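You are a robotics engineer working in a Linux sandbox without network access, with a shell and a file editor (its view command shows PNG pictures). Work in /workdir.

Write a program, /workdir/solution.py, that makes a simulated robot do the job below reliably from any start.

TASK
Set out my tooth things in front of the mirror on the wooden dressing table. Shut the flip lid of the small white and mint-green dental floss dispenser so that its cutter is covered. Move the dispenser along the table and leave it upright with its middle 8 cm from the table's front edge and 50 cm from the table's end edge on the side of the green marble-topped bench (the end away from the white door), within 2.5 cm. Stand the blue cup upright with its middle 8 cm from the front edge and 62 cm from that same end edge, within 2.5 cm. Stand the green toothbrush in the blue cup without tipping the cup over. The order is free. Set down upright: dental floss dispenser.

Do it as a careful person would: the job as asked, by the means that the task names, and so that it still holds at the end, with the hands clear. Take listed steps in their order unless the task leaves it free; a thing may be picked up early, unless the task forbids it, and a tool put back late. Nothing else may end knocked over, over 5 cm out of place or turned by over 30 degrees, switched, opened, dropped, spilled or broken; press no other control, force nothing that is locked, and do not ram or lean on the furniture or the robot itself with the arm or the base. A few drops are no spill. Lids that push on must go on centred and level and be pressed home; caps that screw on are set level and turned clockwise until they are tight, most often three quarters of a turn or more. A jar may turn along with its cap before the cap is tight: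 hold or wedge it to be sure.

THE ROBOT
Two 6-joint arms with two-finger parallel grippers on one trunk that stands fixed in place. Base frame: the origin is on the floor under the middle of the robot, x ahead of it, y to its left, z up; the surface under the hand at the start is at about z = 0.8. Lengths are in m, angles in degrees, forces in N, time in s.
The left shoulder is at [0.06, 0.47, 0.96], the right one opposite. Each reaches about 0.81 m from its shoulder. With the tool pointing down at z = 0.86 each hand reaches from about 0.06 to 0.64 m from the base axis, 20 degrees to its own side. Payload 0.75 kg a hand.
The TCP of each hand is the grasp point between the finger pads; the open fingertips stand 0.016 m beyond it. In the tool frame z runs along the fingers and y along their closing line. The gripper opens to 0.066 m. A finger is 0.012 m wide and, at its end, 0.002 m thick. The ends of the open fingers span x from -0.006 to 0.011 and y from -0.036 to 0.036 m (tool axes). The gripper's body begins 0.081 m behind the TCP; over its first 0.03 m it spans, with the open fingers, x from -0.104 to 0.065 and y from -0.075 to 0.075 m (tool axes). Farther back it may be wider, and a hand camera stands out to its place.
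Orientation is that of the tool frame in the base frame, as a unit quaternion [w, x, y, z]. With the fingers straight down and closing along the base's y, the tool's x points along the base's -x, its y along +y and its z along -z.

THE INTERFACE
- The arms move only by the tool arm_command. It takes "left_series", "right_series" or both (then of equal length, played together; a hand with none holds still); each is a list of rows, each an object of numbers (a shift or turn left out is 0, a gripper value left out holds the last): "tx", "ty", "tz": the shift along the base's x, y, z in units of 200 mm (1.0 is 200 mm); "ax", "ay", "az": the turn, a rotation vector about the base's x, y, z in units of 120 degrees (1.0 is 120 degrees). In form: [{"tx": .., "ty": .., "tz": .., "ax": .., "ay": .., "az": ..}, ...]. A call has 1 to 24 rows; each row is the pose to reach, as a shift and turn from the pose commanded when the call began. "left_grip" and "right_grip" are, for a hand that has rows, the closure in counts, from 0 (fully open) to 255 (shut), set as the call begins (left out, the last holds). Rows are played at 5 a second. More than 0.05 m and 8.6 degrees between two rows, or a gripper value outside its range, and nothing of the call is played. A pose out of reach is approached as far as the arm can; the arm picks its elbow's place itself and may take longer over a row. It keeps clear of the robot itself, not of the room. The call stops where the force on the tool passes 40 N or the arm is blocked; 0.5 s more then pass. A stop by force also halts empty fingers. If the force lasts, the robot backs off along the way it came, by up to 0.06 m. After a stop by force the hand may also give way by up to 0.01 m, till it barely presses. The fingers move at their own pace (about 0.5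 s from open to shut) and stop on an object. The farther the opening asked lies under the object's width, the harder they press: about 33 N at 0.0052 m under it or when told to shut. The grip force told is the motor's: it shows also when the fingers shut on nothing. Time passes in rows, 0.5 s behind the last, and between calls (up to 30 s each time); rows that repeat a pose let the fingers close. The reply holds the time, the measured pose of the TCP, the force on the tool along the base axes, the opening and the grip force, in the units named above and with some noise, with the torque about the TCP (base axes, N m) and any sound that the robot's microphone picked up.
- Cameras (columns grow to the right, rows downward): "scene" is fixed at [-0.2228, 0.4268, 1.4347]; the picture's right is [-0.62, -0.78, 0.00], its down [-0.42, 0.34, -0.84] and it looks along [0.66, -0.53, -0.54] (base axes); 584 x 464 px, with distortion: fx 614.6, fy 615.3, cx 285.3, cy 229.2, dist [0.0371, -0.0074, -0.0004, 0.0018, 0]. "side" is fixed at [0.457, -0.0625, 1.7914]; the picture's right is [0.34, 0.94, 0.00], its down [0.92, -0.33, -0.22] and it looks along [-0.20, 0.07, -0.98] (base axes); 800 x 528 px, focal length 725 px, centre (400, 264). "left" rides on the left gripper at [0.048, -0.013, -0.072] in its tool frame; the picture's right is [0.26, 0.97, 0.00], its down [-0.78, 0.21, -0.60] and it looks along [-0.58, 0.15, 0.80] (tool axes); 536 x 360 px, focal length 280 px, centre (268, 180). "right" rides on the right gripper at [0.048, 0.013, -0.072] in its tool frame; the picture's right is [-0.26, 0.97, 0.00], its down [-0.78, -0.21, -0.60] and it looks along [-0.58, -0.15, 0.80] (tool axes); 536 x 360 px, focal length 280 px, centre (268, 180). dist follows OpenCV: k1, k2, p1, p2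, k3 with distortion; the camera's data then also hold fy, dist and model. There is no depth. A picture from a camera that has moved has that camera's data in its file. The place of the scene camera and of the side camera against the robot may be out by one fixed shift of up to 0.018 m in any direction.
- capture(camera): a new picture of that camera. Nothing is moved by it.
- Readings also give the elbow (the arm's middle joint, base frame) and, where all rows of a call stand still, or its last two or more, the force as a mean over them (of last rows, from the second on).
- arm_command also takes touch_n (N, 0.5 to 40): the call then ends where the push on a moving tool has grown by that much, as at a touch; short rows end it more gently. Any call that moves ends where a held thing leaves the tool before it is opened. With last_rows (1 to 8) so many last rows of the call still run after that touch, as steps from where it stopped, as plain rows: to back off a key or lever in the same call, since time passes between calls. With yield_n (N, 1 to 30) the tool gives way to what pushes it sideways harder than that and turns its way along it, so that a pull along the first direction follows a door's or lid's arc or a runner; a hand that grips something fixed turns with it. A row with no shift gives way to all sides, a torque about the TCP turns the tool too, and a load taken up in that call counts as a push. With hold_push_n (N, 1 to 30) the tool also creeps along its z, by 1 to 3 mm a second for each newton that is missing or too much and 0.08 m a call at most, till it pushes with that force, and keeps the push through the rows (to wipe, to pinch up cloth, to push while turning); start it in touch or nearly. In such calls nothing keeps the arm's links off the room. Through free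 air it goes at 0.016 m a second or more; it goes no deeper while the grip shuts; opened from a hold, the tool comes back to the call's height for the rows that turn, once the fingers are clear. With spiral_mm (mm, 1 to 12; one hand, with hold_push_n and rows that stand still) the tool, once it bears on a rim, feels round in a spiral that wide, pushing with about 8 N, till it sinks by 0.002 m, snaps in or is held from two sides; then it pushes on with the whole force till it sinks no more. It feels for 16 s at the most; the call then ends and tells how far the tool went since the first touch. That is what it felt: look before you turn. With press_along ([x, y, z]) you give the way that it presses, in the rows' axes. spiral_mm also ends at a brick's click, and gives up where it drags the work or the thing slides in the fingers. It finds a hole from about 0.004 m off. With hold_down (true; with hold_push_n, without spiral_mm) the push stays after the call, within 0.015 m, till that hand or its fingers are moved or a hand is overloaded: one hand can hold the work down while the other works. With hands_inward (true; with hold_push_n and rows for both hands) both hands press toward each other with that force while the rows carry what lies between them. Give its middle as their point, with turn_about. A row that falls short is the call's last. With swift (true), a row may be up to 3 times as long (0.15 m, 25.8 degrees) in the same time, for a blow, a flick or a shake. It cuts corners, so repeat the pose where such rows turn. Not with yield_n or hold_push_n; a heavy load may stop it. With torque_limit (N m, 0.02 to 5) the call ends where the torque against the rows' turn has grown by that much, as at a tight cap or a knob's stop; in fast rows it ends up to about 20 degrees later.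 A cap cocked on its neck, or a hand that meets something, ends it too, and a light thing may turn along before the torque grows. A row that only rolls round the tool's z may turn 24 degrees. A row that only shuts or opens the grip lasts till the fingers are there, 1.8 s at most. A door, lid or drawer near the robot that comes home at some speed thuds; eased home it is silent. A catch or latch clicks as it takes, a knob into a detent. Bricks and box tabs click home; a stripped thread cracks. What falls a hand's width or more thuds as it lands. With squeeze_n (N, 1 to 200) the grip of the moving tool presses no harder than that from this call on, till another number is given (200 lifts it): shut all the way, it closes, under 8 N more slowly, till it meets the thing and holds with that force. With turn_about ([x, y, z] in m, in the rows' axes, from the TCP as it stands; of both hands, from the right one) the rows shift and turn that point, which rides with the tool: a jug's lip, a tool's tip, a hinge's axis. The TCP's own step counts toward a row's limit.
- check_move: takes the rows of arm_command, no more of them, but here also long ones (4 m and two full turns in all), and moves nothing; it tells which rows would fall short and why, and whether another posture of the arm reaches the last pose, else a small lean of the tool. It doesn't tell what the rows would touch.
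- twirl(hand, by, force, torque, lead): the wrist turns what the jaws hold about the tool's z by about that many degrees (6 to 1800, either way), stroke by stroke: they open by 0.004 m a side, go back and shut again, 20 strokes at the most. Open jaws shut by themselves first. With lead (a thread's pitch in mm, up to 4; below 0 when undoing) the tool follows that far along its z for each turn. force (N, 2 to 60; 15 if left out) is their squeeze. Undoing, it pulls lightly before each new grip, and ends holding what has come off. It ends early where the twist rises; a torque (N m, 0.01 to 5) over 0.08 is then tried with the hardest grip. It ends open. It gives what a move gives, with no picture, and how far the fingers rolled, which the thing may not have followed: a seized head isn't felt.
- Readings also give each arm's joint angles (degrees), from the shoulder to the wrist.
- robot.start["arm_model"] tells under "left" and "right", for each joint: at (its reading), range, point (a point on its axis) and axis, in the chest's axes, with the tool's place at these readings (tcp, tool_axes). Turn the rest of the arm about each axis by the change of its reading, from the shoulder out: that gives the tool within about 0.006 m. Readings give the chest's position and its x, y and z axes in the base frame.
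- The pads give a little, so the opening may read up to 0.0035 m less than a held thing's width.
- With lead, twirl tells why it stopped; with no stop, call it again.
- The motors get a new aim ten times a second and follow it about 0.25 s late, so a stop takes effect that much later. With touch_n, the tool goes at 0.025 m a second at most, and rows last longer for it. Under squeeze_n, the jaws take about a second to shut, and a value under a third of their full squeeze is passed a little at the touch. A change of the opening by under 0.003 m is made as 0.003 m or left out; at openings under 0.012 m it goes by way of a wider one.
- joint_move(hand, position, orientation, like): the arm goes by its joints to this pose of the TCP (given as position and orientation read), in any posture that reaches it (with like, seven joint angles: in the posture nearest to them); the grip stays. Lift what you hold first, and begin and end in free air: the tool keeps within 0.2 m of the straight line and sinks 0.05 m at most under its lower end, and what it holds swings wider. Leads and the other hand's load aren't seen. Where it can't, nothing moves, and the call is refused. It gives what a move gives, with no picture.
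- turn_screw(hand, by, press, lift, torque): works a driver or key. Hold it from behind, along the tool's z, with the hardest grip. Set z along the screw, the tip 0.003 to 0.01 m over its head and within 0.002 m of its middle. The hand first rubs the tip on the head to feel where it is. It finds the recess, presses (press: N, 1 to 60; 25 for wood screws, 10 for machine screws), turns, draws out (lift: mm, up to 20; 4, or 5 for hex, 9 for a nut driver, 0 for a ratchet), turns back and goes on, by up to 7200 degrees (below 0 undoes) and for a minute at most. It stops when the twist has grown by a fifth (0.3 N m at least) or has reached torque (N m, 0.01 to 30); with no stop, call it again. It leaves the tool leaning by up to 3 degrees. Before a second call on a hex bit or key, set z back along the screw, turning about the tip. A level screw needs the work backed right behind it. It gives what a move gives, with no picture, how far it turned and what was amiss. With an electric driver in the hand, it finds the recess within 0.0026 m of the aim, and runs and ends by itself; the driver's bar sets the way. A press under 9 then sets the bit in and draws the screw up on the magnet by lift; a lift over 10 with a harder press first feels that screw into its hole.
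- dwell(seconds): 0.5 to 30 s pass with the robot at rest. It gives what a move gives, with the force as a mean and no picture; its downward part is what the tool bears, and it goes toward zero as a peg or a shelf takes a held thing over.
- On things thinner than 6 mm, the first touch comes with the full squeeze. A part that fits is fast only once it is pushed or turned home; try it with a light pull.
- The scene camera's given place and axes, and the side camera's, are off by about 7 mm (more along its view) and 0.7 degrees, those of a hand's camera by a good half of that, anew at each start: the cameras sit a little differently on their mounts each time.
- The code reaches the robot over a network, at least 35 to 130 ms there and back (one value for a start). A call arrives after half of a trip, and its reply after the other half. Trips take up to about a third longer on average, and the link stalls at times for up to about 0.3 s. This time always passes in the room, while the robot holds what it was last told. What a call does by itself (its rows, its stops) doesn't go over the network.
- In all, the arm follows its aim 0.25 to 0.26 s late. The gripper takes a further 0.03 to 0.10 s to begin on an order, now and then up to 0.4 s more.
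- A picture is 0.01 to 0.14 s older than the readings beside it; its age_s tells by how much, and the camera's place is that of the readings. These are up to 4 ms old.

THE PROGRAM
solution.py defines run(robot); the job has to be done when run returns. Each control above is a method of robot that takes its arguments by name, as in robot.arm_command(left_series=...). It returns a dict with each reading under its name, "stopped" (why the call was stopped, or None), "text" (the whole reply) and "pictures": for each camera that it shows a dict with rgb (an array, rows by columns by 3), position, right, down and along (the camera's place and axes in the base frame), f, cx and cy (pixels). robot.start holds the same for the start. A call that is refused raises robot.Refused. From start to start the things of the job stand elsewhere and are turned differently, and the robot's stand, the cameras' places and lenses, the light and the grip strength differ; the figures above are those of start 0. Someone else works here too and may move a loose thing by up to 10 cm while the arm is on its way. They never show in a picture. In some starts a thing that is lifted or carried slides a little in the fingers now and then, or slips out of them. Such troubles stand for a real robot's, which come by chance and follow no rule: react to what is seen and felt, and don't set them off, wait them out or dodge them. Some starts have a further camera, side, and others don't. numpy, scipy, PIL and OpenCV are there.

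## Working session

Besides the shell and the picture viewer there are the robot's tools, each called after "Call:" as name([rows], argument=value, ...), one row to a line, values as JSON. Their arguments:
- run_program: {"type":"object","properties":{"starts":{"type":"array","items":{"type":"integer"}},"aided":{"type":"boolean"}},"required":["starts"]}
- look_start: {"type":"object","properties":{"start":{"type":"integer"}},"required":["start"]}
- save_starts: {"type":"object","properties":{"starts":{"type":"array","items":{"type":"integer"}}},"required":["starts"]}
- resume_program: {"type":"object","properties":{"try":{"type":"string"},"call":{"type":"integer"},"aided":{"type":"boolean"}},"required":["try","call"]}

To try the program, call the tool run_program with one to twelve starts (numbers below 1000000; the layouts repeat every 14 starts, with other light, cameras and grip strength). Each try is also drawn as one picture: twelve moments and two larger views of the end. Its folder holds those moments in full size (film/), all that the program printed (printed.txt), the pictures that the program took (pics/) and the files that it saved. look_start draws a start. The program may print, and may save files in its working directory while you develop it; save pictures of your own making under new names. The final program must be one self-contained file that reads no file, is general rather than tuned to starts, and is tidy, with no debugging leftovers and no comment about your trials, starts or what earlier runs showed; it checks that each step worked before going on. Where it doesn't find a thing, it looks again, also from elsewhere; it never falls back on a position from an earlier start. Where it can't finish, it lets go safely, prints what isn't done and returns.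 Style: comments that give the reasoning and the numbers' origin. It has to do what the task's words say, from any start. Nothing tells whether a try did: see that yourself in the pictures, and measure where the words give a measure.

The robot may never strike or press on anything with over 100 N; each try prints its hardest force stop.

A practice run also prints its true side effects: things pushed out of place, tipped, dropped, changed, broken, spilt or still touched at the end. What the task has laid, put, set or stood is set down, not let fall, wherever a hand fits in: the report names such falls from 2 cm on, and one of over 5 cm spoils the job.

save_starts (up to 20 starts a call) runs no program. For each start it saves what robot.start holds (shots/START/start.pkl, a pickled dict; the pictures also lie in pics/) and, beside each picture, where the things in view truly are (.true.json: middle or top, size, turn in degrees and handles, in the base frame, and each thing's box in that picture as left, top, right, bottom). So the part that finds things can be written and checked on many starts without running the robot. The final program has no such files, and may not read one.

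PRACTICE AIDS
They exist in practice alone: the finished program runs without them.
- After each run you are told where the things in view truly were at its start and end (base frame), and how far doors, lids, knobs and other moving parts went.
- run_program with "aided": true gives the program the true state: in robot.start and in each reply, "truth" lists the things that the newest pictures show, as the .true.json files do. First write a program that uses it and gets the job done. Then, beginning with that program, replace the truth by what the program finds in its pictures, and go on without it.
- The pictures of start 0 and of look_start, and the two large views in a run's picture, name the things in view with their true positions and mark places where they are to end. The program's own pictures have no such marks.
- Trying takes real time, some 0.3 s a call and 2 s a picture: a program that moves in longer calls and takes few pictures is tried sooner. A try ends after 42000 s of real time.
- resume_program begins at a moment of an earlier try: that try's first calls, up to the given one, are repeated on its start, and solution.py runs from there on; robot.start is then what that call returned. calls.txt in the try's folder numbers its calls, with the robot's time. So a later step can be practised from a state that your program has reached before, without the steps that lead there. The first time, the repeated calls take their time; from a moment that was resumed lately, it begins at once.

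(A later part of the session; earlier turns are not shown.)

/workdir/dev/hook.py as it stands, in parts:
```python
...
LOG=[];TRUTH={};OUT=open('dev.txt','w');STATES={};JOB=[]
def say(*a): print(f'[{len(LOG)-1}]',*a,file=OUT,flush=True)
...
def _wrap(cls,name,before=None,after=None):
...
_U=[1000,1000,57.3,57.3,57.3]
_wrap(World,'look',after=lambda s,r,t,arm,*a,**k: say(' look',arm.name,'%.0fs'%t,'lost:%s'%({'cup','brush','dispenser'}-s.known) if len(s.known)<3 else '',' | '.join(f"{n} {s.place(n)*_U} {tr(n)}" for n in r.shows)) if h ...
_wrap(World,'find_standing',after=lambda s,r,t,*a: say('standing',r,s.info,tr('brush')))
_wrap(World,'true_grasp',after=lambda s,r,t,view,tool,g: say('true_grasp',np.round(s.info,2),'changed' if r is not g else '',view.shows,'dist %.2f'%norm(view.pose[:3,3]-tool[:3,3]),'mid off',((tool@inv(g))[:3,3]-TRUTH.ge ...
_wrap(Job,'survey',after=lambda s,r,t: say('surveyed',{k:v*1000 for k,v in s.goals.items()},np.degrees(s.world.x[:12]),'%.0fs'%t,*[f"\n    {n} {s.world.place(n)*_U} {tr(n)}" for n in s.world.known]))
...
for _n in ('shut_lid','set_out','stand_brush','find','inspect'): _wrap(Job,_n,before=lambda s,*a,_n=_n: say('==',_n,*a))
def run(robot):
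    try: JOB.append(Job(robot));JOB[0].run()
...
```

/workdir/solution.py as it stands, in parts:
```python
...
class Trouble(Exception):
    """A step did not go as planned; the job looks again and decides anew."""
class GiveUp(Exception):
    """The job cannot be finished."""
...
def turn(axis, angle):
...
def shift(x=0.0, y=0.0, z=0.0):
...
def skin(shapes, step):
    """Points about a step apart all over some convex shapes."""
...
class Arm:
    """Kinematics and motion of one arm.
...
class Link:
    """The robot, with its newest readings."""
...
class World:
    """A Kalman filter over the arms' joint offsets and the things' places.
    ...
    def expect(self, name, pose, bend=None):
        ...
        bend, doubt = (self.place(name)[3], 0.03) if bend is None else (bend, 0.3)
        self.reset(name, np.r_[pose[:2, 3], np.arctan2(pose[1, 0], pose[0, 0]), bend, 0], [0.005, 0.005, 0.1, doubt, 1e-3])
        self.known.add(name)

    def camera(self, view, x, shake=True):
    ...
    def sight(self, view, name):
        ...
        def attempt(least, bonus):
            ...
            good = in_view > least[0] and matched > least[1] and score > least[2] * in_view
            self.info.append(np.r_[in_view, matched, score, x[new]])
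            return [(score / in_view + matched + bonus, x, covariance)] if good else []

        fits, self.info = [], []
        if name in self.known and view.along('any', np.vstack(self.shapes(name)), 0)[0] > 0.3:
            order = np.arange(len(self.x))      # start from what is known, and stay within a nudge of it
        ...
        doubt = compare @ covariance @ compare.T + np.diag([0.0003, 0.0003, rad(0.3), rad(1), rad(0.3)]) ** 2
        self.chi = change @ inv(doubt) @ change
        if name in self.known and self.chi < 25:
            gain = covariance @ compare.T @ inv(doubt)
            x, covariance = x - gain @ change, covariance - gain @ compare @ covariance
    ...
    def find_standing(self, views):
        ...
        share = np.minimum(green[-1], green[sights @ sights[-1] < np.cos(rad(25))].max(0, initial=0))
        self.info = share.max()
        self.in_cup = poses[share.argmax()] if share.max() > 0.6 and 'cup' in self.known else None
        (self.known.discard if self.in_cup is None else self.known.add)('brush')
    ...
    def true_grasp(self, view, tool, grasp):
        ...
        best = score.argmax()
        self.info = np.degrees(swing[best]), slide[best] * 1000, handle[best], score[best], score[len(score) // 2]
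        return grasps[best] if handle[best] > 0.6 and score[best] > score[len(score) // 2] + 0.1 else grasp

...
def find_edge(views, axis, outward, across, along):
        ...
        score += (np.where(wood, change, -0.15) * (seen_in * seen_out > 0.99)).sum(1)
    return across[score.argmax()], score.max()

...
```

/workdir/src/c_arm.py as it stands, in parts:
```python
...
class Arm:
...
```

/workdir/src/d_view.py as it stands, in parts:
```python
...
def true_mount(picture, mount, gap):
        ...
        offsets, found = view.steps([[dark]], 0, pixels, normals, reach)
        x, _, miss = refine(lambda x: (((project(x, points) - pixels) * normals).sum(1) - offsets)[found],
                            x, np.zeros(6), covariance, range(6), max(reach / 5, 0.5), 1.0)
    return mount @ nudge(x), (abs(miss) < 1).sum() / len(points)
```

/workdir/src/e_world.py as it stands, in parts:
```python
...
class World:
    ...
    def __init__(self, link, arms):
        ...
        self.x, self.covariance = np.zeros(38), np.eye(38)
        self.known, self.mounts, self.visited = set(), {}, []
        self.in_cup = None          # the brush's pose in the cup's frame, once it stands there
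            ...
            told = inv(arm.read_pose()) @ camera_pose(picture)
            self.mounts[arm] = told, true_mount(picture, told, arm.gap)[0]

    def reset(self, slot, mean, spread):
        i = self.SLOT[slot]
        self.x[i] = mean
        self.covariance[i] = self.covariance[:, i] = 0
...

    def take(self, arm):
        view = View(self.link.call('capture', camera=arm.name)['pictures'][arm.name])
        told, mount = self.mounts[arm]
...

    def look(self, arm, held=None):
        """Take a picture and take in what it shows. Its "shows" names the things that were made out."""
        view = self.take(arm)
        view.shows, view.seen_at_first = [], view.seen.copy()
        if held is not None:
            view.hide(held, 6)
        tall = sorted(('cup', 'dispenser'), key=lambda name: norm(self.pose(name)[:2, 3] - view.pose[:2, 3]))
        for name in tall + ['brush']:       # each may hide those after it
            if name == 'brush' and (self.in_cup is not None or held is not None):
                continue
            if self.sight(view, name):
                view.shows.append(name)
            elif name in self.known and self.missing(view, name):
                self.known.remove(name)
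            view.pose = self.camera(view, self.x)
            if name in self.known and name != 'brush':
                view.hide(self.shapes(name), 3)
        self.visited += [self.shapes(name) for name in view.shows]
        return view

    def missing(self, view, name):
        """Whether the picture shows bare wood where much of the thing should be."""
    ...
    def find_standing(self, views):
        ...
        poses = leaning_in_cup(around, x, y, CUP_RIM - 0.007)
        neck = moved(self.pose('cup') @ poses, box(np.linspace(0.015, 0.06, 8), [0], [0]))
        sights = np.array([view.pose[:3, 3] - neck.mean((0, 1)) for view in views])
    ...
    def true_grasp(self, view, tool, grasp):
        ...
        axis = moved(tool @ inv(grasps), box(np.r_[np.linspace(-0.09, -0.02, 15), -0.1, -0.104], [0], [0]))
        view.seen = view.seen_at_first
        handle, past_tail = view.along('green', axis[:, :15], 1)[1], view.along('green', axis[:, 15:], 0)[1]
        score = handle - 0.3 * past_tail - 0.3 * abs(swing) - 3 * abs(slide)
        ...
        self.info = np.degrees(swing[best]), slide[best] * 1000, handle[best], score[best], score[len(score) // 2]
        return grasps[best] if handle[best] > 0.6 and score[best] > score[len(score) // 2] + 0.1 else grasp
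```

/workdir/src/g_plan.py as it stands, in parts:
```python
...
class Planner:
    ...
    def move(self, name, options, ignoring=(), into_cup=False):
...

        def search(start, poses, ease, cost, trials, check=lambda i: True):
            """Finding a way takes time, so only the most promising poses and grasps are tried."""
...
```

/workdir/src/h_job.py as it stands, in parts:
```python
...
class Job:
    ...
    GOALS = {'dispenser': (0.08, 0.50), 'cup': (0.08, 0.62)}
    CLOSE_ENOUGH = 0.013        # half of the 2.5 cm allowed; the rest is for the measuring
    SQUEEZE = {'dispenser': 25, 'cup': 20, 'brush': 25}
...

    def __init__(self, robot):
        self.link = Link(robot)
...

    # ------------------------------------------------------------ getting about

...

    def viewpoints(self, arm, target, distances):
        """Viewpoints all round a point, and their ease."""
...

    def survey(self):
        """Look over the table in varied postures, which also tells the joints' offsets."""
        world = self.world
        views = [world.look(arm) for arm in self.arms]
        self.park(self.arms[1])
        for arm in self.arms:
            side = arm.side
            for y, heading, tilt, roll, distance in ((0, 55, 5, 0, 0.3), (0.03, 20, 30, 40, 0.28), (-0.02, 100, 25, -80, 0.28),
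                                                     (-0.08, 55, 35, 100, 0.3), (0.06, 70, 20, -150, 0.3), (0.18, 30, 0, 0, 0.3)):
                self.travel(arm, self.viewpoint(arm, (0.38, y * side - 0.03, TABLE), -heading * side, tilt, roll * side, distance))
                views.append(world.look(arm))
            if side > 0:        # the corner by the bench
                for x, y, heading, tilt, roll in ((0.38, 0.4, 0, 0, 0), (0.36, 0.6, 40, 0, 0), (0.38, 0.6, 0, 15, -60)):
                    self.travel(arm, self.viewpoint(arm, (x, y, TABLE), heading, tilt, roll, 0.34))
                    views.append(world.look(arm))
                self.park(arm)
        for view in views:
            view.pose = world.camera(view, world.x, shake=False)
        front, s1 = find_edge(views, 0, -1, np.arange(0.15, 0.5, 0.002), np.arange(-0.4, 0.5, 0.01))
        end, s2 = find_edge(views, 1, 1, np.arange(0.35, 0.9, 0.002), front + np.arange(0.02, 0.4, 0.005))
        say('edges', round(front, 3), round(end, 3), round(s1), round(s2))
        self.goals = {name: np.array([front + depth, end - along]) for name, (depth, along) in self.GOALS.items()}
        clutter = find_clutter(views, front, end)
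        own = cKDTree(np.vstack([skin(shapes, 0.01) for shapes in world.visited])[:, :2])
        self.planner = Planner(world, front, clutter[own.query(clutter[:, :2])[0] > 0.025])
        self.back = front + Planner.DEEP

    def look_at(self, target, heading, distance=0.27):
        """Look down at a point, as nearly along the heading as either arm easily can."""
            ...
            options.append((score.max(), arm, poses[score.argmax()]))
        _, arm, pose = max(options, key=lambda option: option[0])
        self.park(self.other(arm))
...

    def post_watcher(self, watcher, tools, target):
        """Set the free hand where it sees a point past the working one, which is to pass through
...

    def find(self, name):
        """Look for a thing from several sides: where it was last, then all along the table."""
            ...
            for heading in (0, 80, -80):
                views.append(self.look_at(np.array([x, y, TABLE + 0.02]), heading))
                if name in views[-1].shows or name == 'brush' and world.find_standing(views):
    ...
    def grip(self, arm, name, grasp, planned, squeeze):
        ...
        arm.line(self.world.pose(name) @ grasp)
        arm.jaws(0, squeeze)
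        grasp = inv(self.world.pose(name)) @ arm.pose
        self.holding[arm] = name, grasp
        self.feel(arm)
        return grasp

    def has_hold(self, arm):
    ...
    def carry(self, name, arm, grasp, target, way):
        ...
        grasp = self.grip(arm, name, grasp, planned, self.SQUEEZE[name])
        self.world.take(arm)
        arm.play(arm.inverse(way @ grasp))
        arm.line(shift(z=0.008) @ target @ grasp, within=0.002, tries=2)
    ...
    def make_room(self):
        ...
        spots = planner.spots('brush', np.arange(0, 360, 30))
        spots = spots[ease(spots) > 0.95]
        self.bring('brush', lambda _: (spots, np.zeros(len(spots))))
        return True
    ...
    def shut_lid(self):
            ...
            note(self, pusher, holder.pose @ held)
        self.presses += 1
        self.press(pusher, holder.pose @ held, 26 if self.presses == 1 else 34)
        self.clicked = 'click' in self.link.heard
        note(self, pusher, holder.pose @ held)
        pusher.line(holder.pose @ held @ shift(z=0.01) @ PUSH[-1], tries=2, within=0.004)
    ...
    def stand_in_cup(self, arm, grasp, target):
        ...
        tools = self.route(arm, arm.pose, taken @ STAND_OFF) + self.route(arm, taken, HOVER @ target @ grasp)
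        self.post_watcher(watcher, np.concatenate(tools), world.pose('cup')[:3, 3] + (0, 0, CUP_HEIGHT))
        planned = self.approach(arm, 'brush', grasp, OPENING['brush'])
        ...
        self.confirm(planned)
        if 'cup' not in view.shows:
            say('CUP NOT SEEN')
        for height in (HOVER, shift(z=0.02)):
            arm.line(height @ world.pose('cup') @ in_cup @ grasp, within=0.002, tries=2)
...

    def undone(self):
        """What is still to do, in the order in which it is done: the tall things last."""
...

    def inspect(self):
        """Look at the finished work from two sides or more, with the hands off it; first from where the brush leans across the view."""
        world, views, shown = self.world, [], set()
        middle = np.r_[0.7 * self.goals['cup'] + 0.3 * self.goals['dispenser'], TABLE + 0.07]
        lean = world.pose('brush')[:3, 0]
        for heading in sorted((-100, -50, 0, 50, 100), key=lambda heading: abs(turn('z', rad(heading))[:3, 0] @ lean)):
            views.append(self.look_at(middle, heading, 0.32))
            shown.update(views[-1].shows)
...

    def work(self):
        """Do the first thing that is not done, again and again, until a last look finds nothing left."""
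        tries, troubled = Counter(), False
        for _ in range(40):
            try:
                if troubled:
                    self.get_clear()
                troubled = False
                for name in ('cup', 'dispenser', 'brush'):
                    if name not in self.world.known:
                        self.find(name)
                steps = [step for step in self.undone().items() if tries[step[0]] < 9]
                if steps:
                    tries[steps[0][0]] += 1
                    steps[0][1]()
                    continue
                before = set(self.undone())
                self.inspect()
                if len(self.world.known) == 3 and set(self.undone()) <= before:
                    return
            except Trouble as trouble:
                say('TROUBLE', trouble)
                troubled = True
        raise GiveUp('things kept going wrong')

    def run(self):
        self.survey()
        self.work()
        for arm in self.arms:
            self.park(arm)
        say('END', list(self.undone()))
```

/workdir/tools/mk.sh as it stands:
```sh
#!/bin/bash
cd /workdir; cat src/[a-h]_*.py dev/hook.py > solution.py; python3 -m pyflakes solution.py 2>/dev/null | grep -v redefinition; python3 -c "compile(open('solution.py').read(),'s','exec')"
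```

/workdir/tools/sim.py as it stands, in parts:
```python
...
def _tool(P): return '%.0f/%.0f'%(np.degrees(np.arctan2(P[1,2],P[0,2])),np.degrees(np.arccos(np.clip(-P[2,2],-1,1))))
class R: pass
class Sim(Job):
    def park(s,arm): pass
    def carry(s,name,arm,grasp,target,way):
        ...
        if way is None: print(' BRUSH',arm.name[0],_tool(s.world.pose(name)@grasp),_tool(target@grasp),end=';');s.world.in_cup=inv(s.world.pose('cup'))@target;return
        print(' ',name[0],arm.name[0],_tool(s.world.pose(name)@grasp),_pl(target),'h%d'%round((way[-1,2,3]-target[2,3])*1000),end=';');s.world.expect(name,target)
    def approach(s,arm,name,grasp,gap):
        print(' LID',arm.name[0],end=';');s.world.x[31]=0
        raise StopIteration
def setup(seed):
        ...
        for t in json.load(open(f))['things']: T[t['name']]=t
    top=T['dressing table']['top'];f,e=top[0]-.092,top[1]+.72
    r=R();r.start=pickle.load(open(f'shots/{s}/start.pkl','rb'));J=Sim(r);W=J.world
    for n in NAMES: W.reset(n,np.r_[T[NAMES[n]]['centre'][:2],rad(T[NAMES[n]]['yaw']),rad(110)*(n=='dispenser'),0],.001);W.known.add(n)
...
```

View /workdir/view/a.png

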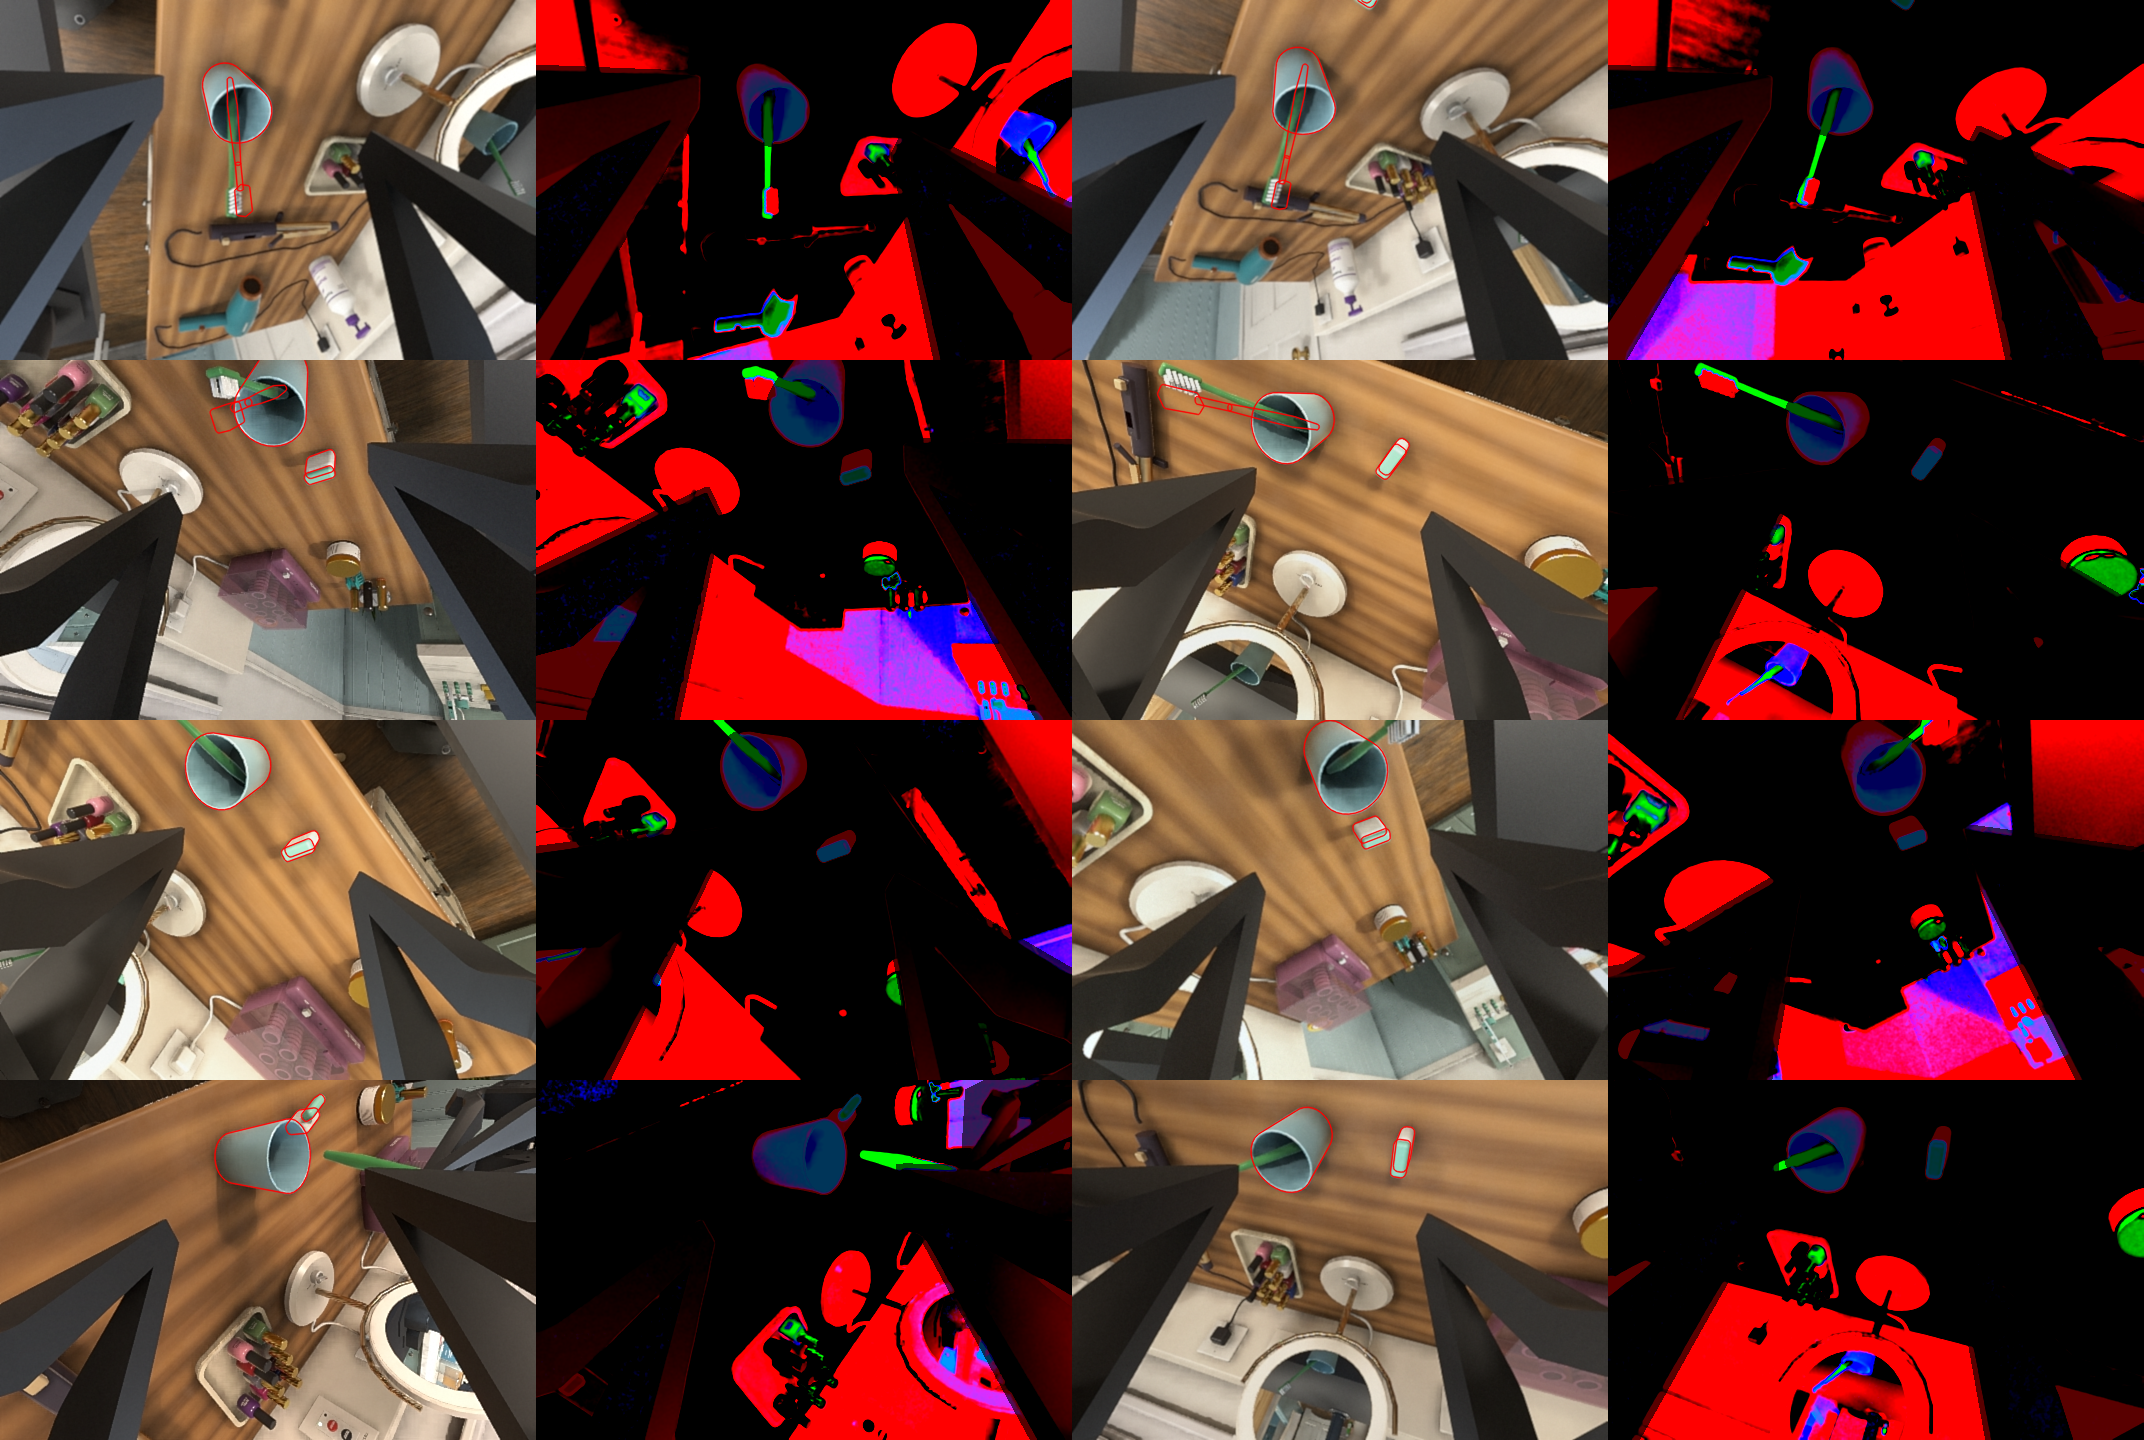

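```bash
cd /workdir; cat > /tmp/e2.py <<'EOF'
exec(open('/workdir/tools/ed.py').read())
cut('g_plan',"        def search(start",None,'''        def search(start, poses, ease, cost, trials, then=lambda i: 0):
            """The best score and move. Finding a way takes time, so only the most promising are tried."""
            swing = Rotation.from_matrix(poses[:, :3, :3] @ start[:3, :3].T).magnitude()
            cost = cost + 0.4 * norm(poses[:, :3, 3] - start[:3, 3], axis=1) + 0.04 * swing
            score, best, best_score = ease - awkward - cost[:, None, None], None, -np.inf
            for _ in range(trials):
                i, a, g = np.unravel_index(score.argmax(), score.shape)
                if score[i, a, g] <= best_score + 0.08:
                    break
                room, detour, way = 1, 0, None
                if not into_cup or i >= len(targets):
                    room, detour, way = self.way(name, self.arms[a], tools[g], start, poses[i], obstacles)
                total = score[i, a, g] - detour - max(ease[i, a, g] - room, 0)
                if room > self.enough and total > best_score:
                    total += then(i)
                    if total > best_score:
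                        best, best_score = (self.arms[a], tools[g], poses[i], way), total
                    else:
                        score[i] = -np.inf
                score[i, a] -= 0.1
                score[i, a, g] = -np.inf
            return best_score, best

        there = at(targets, self.obstacles(name, 'cup', *ignoring) if into_cup else obstacles)
        if into_cup:
            there = np.minimum(there, at(HOVER @ targets, self.clutter))
        spots = self.spots(name, np.arange(0, 360, 180 if name == 'cup' else 30))
        spots = spots[(norm(spots[:, :3, 3] - start[:3, 3], axis=1) > 0.015) | (spots[:, :3, 0] @ start[:3, 0] < 0.95)]
        halfway = at(spots, obstacles)
        hoped = np.minimum(halfway, (there - drawback[:, None, None]).max(0)).max((1, 2))

        @lru_cache
        def second_leg(i):
            """How much worse than hoped it goes on from a spot."""
            i -= len(targets)
            return 0 if i < 0 else search(spots[i], targets, np.minimum(halfway[i], there), drawback, 6)[0] - hoped[i]

        return search(start, np.concatenate([targets, spots]), np.minimum(rated(here), np.concatenate([there, halfway])),
                      np.r_[drawback, 0.5 + self.GOOD - hoped], 40, second_leg)[1]


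''')
sub('e_world',"self.known, self.mounts, self.visited = set(), {}, []","self.known, self.mounts, self.blinkers = set(), {}, {}")
sub('e_world','''            self.mounts[arm] = told, true_mount(picture, told, arm.gap)[0]
''','''            self.mounts[arm] = told, true_mount(picture, told, arm.gap)
            view = self.blinkers[arm] = View(picture)       # what the camera has clear in view, with 12 px to spare
            view.pose, view.seen = self.mounts[arm][1], np.pad(view.seen[12:-12, 12:-12], 12)
            view.hide(both_fingers(FINGER, OPEN) + both_fingers(KNUCKLE, OPEN), 12)
''')
sub('d_view','''        x, _, miss = refine(lambda x: (((project(x, points) - pixels) * normals).sum(1) - offsets)[found],
                            x, np.zeros(6), covariance, range(6), max(reach / 5, 0.5), 1.0)
    return mount @ nudge(x), (abs(miss) < 1).sum() / len(points)''','''        x = refine(lambda x: (((project(x, points) - pixels) * normals).sum(1) - offsets)[found],
                   x, np.zeros(6), covariance, range(6), max(reach / 5, 0.5), 1.0)[0]
    return mount @ nudge(x)''')
cut('e_world',"    def take(self","    def take(self"[:0]+"        view = View(self.link",'''    def in_sight(self, arm, tools, shapes):
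        """The share of these shapes that a hand's camera has in view at each tool pose."""
        view = self.blinkers[arm]
        return np.mean([sample(view.seen, view.project(moved(inv(tools), points))).mean(1) for points in shapes], axis=0)

    def take(self, arm):
''')
cut('e_world',"    def look(self","    def missing(",'''    def look(self, arm, held=None):
        """Take a picture and take in what it shows. Its "shows" has the shapes of the things that were made out."""
        view = self.take(arm)
        view.shows, seen = {}, view.seen.copy()
        names = sorted(('cup', 'dispenser'), key=lambda name: norm(self.pose(name)[:2, 3] - view.pose[:2, 3]))
        if held is not None:
            view.hide(held, 6)
        elif self.in_cup is None:
            names.append('brush')
        for name in names:          # each may hide those after it
            if self.sight(view, name):
                view.shows[name] = self.shapes(name)
            elif name in self.known and self.missing(view, name):
                self.known.remove(name)
            view.pose = self.camera(view, self.x)
            if name in self.known:
                view.hide(self.shapes(name), 3)
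        view.seen = seen
        return view

''')
sub('e_world',"neck = moved(self.pose('cup') @ poses, box(np.linspace(0.015, 0.06, 8), [0], [0]))","neck = moved(self.pose('cup') @ poses, box(np.linspace(0, 0.06, 10), [0], [0]))")
sub('e_world',"        view.seen = view.seen_at_first\n","")
sub('e_world',"        return grasps[best] if handle[best] > 0.6 and score[best] > score[len(score) // 2] + 0.1 else grasp",
"        tail_off = norm(axis[best, 0] - axis[len(axis) // 2, 0])        # up to 1 cm is the two arms' own error\n        return grasps[best] if handle[best] > 0.6 and tail_off > 0.01 else grasp")
sub('h_job','''            view.pose = world.camera(view, world.x, shake=False)
''','''            view.pose = world.camera(view, world.x, shake=False)
            view.hide([points for name in world.known - {'brush'} for points in world.shapes(name)], 3)
''')
sub('h_job',"for shapes in world.visited])","for view in views for shapes in view.shows.values()])")
cut('h_job',"    def viewpoints(","    def survey(",'''    def viewpoints(self, arm, shapes, distances):
        """Viewpoints all round some shapes, rated by their ease and by how much they show."""
        points = np.vstack(shapes)
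        middle = (points.min(0) + points.max(0)) / 2
        poses = self.viewpoint(arm, middle, *grid(range(0, 360, 30), [5, 20, 35, 50], range(0, 360, 45), distances))
        ease = np.minimum(self.planner.hand_ease(arm, poses, OPEN, self.planner.obstacles()), Planner.GOOD)
        return poses, 2 * ease + self.world.in_sight(arm, poses, shapes)

''')
cut('h_job',"    def look_at(","        _, arm, pose = max(options",'''    def look_at(self, shapes, heading, distance):
        """Look down at some shapes, as nearly along the heading as either arm easily can."""
        wish, options = leaning(rad(heading), rad(35))[:3, 2], []
        for arm in self.arms:
            poses, score = self.viewpoints(arm, shapes, [distance])
            score += (poses[:, :3, :3] @ CLEAR_SIGHT @ wish
                      - 0.03 * abs(arm.inverse(poses) - arm.q).max(1) - 0.2 * norm(arm.pose[:3, 3] - shapes[0][0]))
            options.append((score.max(), arm, poses[score.argmax()]))
''')
cut('h_job',"    def post_watcher(","    def find(",'''    def post_watcher(self, watcher, tools, shapes):
        """Set the free hand where it sees some shapes past the working one, which is to pass through
        these poses and stop at the last. Seen along the jaws' closing line, a slip shows best."""
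        poses, score = self.viewpoints(watcher, shapes, [0.3, 0.37, 0.44, 0.51])
        hand, middle = np.vstack(hand_shapes(OPEN)), np.vstack(shapes).mean(0)
        apart = (watcher.side * moved(poses, hand)[..., 1]).min(1) - (watcher.side * moved(tools, hand)[..., 1]).max()
        sight = (poses @ self.world.mounts[watcher][1])[:, :3, 3] - middle
        lines = middle + sight[:, None] * np.linspace(0, 1, 40)[:, None]
        free = hand_field(0.0)[field_cells(moved(inv(tools[-1]), lines))].min(1)
        distance = norm(sight, axis=1)
        score += (3 * np.minimum(apart / 0.07, 1) + np.minimum(free / 0.03, 1)
                  + 0.3 * abs(sight @ tools[-1][:3, 1]) / distance - distance)
        self.travel(watcher, poses[score.argmax()])
        watcher.jaws(OPEN)

''')
sub('h_job',"self.look_at(np.array([x, y, TABLE + 0.02]), heading)","self.look_at([box([x], [y], [TABLE + 0.02])], heading, 0.27)")
sub('h_job',"world.pose('cup')[:3, 3] + (0, 0, CUP_HEIGHT))","world.shapes('cup') + [moved(HOVER @ target, HANDLE)])")
sub('h_job','''        middle = np.r_[0.7 * self.goals['cup'] + 0.3 * self.goals['dispenser'], TABLE + 0.07]
''','''        shapes = [np.vstack(world.shapes(name)) for name in ('cup', 'dispenser')] + [moved(world.pose('brush'), NECK)]
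''')
sub('h_job',"self.look_at(middle, heading, 0.32)","self.look_at(shapes, heading, 0.33)")
sub('dev/hook.py',"'',view.shows,","'',list(view.shows),")
EOF
python3 /tmp/e2.py; bash tools/mk.sh; (python3 tools/sim.py $(seq 0 13) > /tmp/s1.txt 2>&1 &  python3 tools/sim.py $(seq 28 41) > /tmp/s2.txt 2>&1; wait); cat /tmp/s1.txt /tmp/s2.txt | cut -c1-220
```

```text
0:  d l -24/30 330,120,0 h28; LID r;  d l 90/0 350,160,0 h14;  c r 20/4 350,40,0 h14; BRUSH l -80/30 15/38; 4s
1:  d r 3/30 330,120,180 h28; LID l;  d l -90/0 350,60,180 h14;  c r 180/4 350,-60,0 h14; BRUSH l 100/0 -90/68; 6s
2:  d l -121/15 350,160,180 h14; LID l;  c r 20/4 350,40,0 h14; BRUSH l -88/30 15/38; 2s
3:  d l -16/15 350,110,180 h28; LID l;  c r -20/4 350,-10,0 h14; BRUSH l 177/0 -90/68; 2s
4:  d r -165/0 450,-80,0 h14; LID r;  d r 90/30 350,110,0 h28;  c l -80/4 350,-10,0 h14; BRUSH l 79/15 -90/53; 4s
5:  d r -34/15 360,40,0 h14; LID r;  d l 90/0 350,110,0 h14;  c r -20/4 350,-10,0 h14; BRUSH l 95/0 -90/68; 4s
6:  d l -111/30 350,60,180 h14; LID l;  c r 180/4 350,-60,0 h14; BRUSH l -84/30 -30/38; 2s
7:  c r -20/4 450,-240,0 h14;  d r 34/0 360,-80,0 h14; LID r;  b l 0/30 450,120,180 h14;  d l -90/30 350,60,0 h14;  c r 180/4 350,-60,0 h14; BRUSH l -0/15 -120/53; 9s
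8:  d r -139/0 330,0,0 h14; LID r;  d l 90/0 350,60,0 h14;  c r 180/4 350,-60,0 h14; BRUSH l -89/30 -30/38; 4s
9:  d r -64/0 330,-120,180 h14; LID l;  d l -90/30 350,160,180 h28;  c l -100/4 350,40,0 h14; BRUSH l 0/0 -135/68; 4s
10:  d l -32/30 380,80,0 h14; LID r;  b l -91/30 500,80,90 h14;  d l 90/0 400,160,0 h14;  c r 21/25 400,40,0 h14; BRUSH l -90/30 15/38; 5s
11:  d r 3/15 350,60,180 h14; LID l;  c r 180/4 350,-60,0 h14; BRUSH l 68/0 -105/68; 2s
12:  d l -134/30 350,110,180 h28; LID l;  b l 10/30 480,120,-150 h14;  c r -20/4 350,-10,0 h14; BRUSH l 30/15 -120/53; 5s
13:  d r -175/0 330,0,30 h14;  d l 120/0 330,80,0 h14; LID r;  d l 90/0 350,60,0 h14;  c r 180/4 350,-60,0 h14; BRUSH l 69/0 -105/68; 6s
28: moved d 446,-45,39 |  c r 180/4 330,-160,-30 h14;  d l -51/30 420,0,0 h14; LID r;  d l -90/15 350,160,0 h14;  c r 20/4 350,40,0 h14; BRUSH l -80/30 15/38; 7s
29: moved b 364,84,-93 |  b l 87/15 480,200,-90 h14;  d r 3/30 330,120,180 h28; LID l;  d l -90/0 350,60,180 h14;  c r 180/4 350,-60,0 h14; BRUSH l 90/15 -90/53; 12s
30: moved c 367,-71,0 |  d l -121/30 330,160,0 h14; LID r;  d l 90/0 350,160,0 h14;  c r 20/4 350,40,0 h14; BRUSH l -88/30 15/38; 3s
31: moved d 412,-4,-108 |  d l -18/15 350,110,180 h28; LID l;  c r -20/4 350,-10,0 h14; BRUSH l 177/0 -90/68; 2s
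32: moved b 378,111,-111 |  d r -165/0 450,-80,0 h14; LID r;  b l 69/15 450,120,-120 h14;  d r 90/30 350,110,-30 h28;  c l -80/4 350,-10,0 h14; BRUSH l 60/15 -120/53; 6s
33: moved b 352,98,-99 |  d r -34/15 330,-120,180 h14; LID l;  b l 81/15 450,160,-90 h14;  d l -90/30 350,110,180 h14;  c r -20/4 350,-10,0 h14; BRUSH l 90/15 -90/53; 5s
34: moved c 486,-243,0 |  d l -111/30 350,60,180 h14; LID l;  c r -60/4 350,-60,0 h14; BRUSH l -84/30 -30/38; 2s
35: moved c 329,-19,0 |  d r 34/15 450,-40,0 h14; LID r;  b l 0/0 420,160,180 h14;  d l -90/45 350,60,-30 h14;  c r -40/4 350,-60,0 h14; BRUSH l -0/30 -105/38; 6s
36: moved d 309,-4,125 |  d l -145/0 360,80,180 h14; LID l;  d l -90/0 350,60,180 h14;  c r 180/4 350,-60,0 h14; BRUSH l -89/30 -30/38; 4s
37: moved c 408,-3,0 |  d r -64/0 330,-160,180 h14; LID l;  d r -90/0 330,0,90 h14;  d l 180/0 350,160,45 h28;  c l -100/4 350,40,0 h14; BRUSH l 0/0 -135/68; 7s
38: moved c 513,-96,0 |  d r 148/0 380,-80,0 h14; LID r;  b l -91/30 500,80,90 h14;  d l -90/30 400,160,0 h14;  c r 41/25 400,40,0 h14; BRUSH l -90/30 15/38; 5s
39: moved b 389,71,-123 |  d r -177/0 330,-40,0 h14; LID r;  b l 57/15 450,120,-120 h14;  d l -90/15 350,60,0 h14;  c r 180/4 350,-60,0 h14; BRUSH l 60/15 -120/53; 5s
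40: moved d 338,-61,144 |  d l -126/30 350,110,180 h28; LID l;  b l 10/30 480,120,-150 h14;  c r -20/4 350,-10,0 h14; BRUSH l 30/15 -120/53; 4s
41: moved d 318,-173,114 |  d r -156/15 330,80,0 h28; LID r;  d l 90/0 350,60,0 h14;  c r 180/4 350,-60,0 h14; BRUSH l 69/0 -105/68; 6s
```

```bash
cd /workdir; cat > /tmp/e3.py <<'EOF'
exec(open('/workdir/tools/ed.py').read())
cut('h_job',"    CLOSE_ENOUGH = 0.013","    # ------------------------------------------------------------ getting about",'''    CLOSE_ENOUGH = 0.01         # of the 2.5 cm allowed; the rest is left for errors in measuring
    SQUEEZE = {'dispenser': 25, 'cup': 20, 'brush': 25}     # N: firm, and less for the cup's thin wall
    # What the jaws read when they have the thing: its width, less the pads' give.
    WIDTH = {'dispenser': (0.035, 0.043), 'cup': (0.001, 0.009), 'brush': (0.004, 0.014)}

    def __init__(self, robot):
        self.link = Link(robot)
        self.arms = Arm(self.link, 'left'), Arm(self.link, 'right')
        self.world = World(self.link, self.arms)
        self.planner, self.goals = None, {}     # these come from the survey
        self.back = np.inf          # how far ahead the hands may go
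        self.holding = {}           # by arm: the thing, and the tool's pose in its frame
        self.tries = Counter()

''')
cut('h_job',"    def survey(self):","    def look_at(",'''    def survey(self):
        """Look over the table in varied postures, which also tells the joints' offsets."""
        world = self.world
        views = [world.look(arm) for arm in self.arms]
        elsewhere = 0.02 * (self.tries['survey'] % 3)
        self.tries['survey'] += 1
        for arm in self.arms:
            side = arm.side
            self.park(self.other(arm))
            stops = [((0.38, y * side - 0.03), -heading * side, tilt, roll * side, distance)
                     for y, heading, tilt, roll, distance in self.ROUND_THE_MIDDLE] + self.BENCH_CORNER * (side > 0).item()
            for (x, y), *angles_and_distance in stops:
                self.travel(arm, self.viewpoint(arm, (x - elsewhere, y + elsewhere, TABLE), *angles_and_distance))
                views.append(world.look(arm))
        for view in views:
            view.pose = world.camera(view, world.x, shake=False)
            view.hide([points for name in world.known - {'brush'} for points in world.shapes(name)], 3)
        front = find_edge(views, 0, -1, np.arange(0.15, 0.5, 0.002), np.arange(-0.4, 0.5, 0.01))
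        end = find_edge(views, 1, 1, np.arange(0.35, 0.9, 0.002), front + np.arange(0.02, 0.4, 0.005))
        self.goals = {name: np.array([front + depth, end - along]) for name, (depth, along) in self.GOALS.items()}
        clutter = find_clutter(views, front, end)
        for shapes in (shapes for view in views for shapes in view.shows.values()):     # the job's own things are no clutter
            clutter = clutter[cKDTree(skin(shapes, 0.01)[:, :2]).query(clutter[:, :2])[0] > 0.025]
        self.planner = Planner(world, front, clutter)
        self.back = front + Planner.DEEP

''')
sub('h_job',"    def __init__(self, robot):",'''    # The survey's viewpoints. For the left arm, mirrored for the right: y, heading inwards, tilt, roll, distance.
    # They swing every joint widely, so that each one's offset shows. Then: (x, y), heading, tilt, roll, distance.
    ROUND_THE_MIDDLE = [(0, 55, 5, 0, 0.3), (0.03, 20, 30, 40, 0.28), (-0.02, 100, 25, -80, 0.28),
                        (-0.08, 55, 35, 100, 0.3), (0.06, 70, 20, -150, 0.3), (0.18, 30, 0, 0, 0.3)]
    BENCH_CORNER = [((0.38, 0.4), 0, 0, 0, 0.34), ((0.36, 0.6), 40, 0, 0, 0.34), ((0.38, 0.6), 0, 15, -60, 0.34)]

    def __init__(self, robot):''')
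sub('h_job',"+ self.BENCH_CORNER * (side > 0).item()","+ (self.BENCH_CORNER if side > 0 else [])")
sub('f_table',"    return across[score.argmax()], score.max()","""    say('edge', across[score.argmax()], score.max())  #DEV
    if score.max() < 12:        # as much as 35 points with the full change
        raise Trouble("the table's edge cannot be made out")
    return across[score.argmax()]""")
sub('h_job','''        arm.jaws(0, squeeze)
        grasp = inv(self.world.pose(name)) @ arm.pose
''','''        self.holding[arm] = name, grasp
        arm.jaws(0, squeeze)
        grasp = inv(self.world.pose(name)) @ arm.pose
''')
s=open('/workdir/src/h_job.py').read()
s=s.replace("        self.world.take(arm)\n","        self.world.take(arm)  #DEV\n").replace("        world.take(arm)\n","        world.take(arm)  #DEV\n")
s=s.replace("""        if 'cup' not in view.shows:
            say('CUP NOT SEEN')
""","")
import re
s=re.sub(r"(\n +note\(.*)",r"\1  #DEV",s)
open('/workdir/src/h_job.py','w').write(s)
sub('h_job',"        spots = spots[ease(spots) > 0.95]\n","        eases = ease(spots)\n        spots = spots[eases >= min(0.95, eases.max())]\n")
sub('h_job','''        self.presses += 1
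        self.press(pusher, holder.pose @ held, 26 if self.presses == 1 else 34)
        self.clicked = 'click' in self.link.heard
''','''        self.tries['press'] += 1        # a catch takes up to 25 N; the robot stops by itself at 40 N
        self.press(pusher, holder.pose @ held, 26 if self.tries['press'] == 1 else 34)
''')
cut('h_job',"    def undone(self):","    def inspect(",'''    def lid_shut(self):
        """The lid rests on its catch about 13 degrees ajar, which a picture only just tells
        from shut. So the click counts, and the picture alone only after three presses."""
        angle = self.world.place('dispenser')[3]
        return angle < rad(20) if 'click' in self.link.heard else angle < rad(3) and self.tries['press'] >= 3

    def undone(self):
        """What is still to do, in the order in which it is done: the tall things last."""
        world, steps = self.world, {}
        if not self.lid_shut():
            steps["shut the dispenser's lid"] = self.shut_lid
        for name in self.GOALS:
            off = norm(world.place(name)[:2] - self.goals.get(name, np.inf))
            if name not in world.known or self.fallen(name) or off > self.CLOSE_ENOUGH:
                steps[f'stand the {name} in its place'] = partial(self.set_out, name)
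        if world.in_cup is None:
            steps['stand the brush in the cup'] = self.stand_brush
        return steps

''')
cut('h_job',"    def work(self):",None,'''    def work(self):
        """Do the first thing that is not done, again and again, until a last look finds nothing left."""
        troubled = False
        for _ in range(40):         # a job without trouble takes 4 to 8 rounds
            try:
                if troubled:
                    self.get_clear()
                troubled = False
                if self.planner is None:
                    self.survey()
                for name in ('cup', 'dispenser', 'brush'):
                    if name not in self.world.known:
                        self.find(name)
                steps = self.undone()
                what = next((what for what in steps if self.tries[what] < 9), None)
                if what:
                    self.tries[what] += 1
                    steps[what]()
                    continue
                self.inspect()
                if len(self.world.known) == 3 and set(self.undone()) <= set(steps):
                    return
            except Trouble as trouble:
                print(f'Looking again: {trouble}.')
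                say('TROUBLE', trouble)  #DEV
                troubled = True
        raise GiveUp('things kept going wrong')

    def finish(self):
        """Leave the hands empty and out of the way, and say what is left."""
        for attempt in range(3):
            try:
                if attempt or self.holding:
                    self.get_clear()
                for arm in self.arms:
                    self.park(arm)
                break
            except Trouble as trouble:
                print(f'While drawing back: {trouble}.')
        print('\\n'.join(f'Not done: {what}.' for what in self.undone()) or 'The tooth things are set out.')


def run(robot):
    job = Job(robot)
    try:
        job.work()
    except Exception as reason:     # whatever it is, nothing may stay in the hands
        print(f'Giving up: {reason}.')
        say('GIVEUP', traceback.format_exc()[-700:])  #DEV
    job.finish()
''')
sub('e_world','''        self.reset(name, np.r_[pose[:2, 3], np.arctan2(pose[1, 0], pose[0, 0]), bend, 0], [0.005, 0.005, 0.1, doubt, 1e-3])
        self.known.add(name)
''','''        yaw = np.arctan2(pose[1, 0], pose[0, 0])
        self.reset(name, np.r_[pose[:2, 3], yaw, bend, 0], [0.005, 0.005, 0.1, doubt, 1e-3])
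        self.known.add(name)
        if name == 'cup' and self.in_cup is not None:       # the round cup has no yaw of its own to keep this in
            self.in_cup = turn('z', yaw) @ self.in_cup
''')
sub('e_world',"            self.info.append(np.r_[in_view, matched, score, x[new]])\n","            self.info.append(np.r_[in_view, matched, score, x[new]])  #DEV\n")
sub('e_world',"        fits, self.info = [], []\n","        fits = []\n        self.info = []  #DEV\n")
sub('e_world','''        self.chi = change @ inv(doubt) @ change
        if name in self.known and self.chi < 25:
''','''        if name in self.known and change @ inv(doubt) @ change < 25:        # within five standard deviations
''')
sub('e_world',"        self.info = share.max()\n","        self.info = share.max()  #DEV\n")
sub('e_world',"score[best], score[len(score) // 2]\n","score[best], score[len(score) // 2]  #DEV\n")
cut('dev/hook.py',"def run(robot):",None,'''_wrap(Job,'__init__',before=lambda s,*a: JOB.append(s))
_wrap(Job,'finish',after=lambda s,r,t: say('END',list(s.undone())))
_wrap(Job,'put_back',before=lambda s,a: say('put_back',a.name))
_run=run
def run(robot):
    try: _run(robot)
    finally: pickle.dump(LOG,open('log.pkl','wb'));pickle.dump(STATES,open('states.pkl','wb'))
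''')
sub('dev/hook.py',"if hasattr(JOB[0],'planner')","if JOB[0].planner")
sub('tools/sim.py',"s.world.x[31]=0","s.world.x[31]=0;s.link.heard='click'")
sub('tools/sim.py',"s.world.expect(name,target)","s.world.expect(name,shift(*s.g.normal(0,.002,2))@target@turn('z',s.g.normal(0,.03)))")
sub('tools/sim.py',"f,e=top[0]-.092,top[1]+.72","f,e=np.r_[top[0]-.092,top[1]+.72]+np.random.default_rng(seed+999).normal(0,.004,2)")
sub('tools/sim.py',"J=Sim(r);W=J.world","J=Sim(r);W=J.world;J.g=np.random.default_rng(seed)")
sub('tools/sim.py',"class R: pass","class R: pass\nsay=lambda *a:0")
EOF
python3 /tmp/e3.py; cat > tools/final.sh <<'EOF'
#!/bin/bash
cd /workdir; cat src/[a-h]_*.py | grep -v '#DEV' > solution.py; python3 -m pyflakes solution.py; python3 -c "compile(open('solution.py').read(),'s','exec')"; wc solution.py
EOF
bash tools/final.sh; bash tools/mk.sh; nohup python3 tools/sim.py $(seq 42 200) > /tmp/s3.txt 2>&1 &
```

```text
 1402  8817 73755 solution.py
python3.13: No module named pyflakes
```

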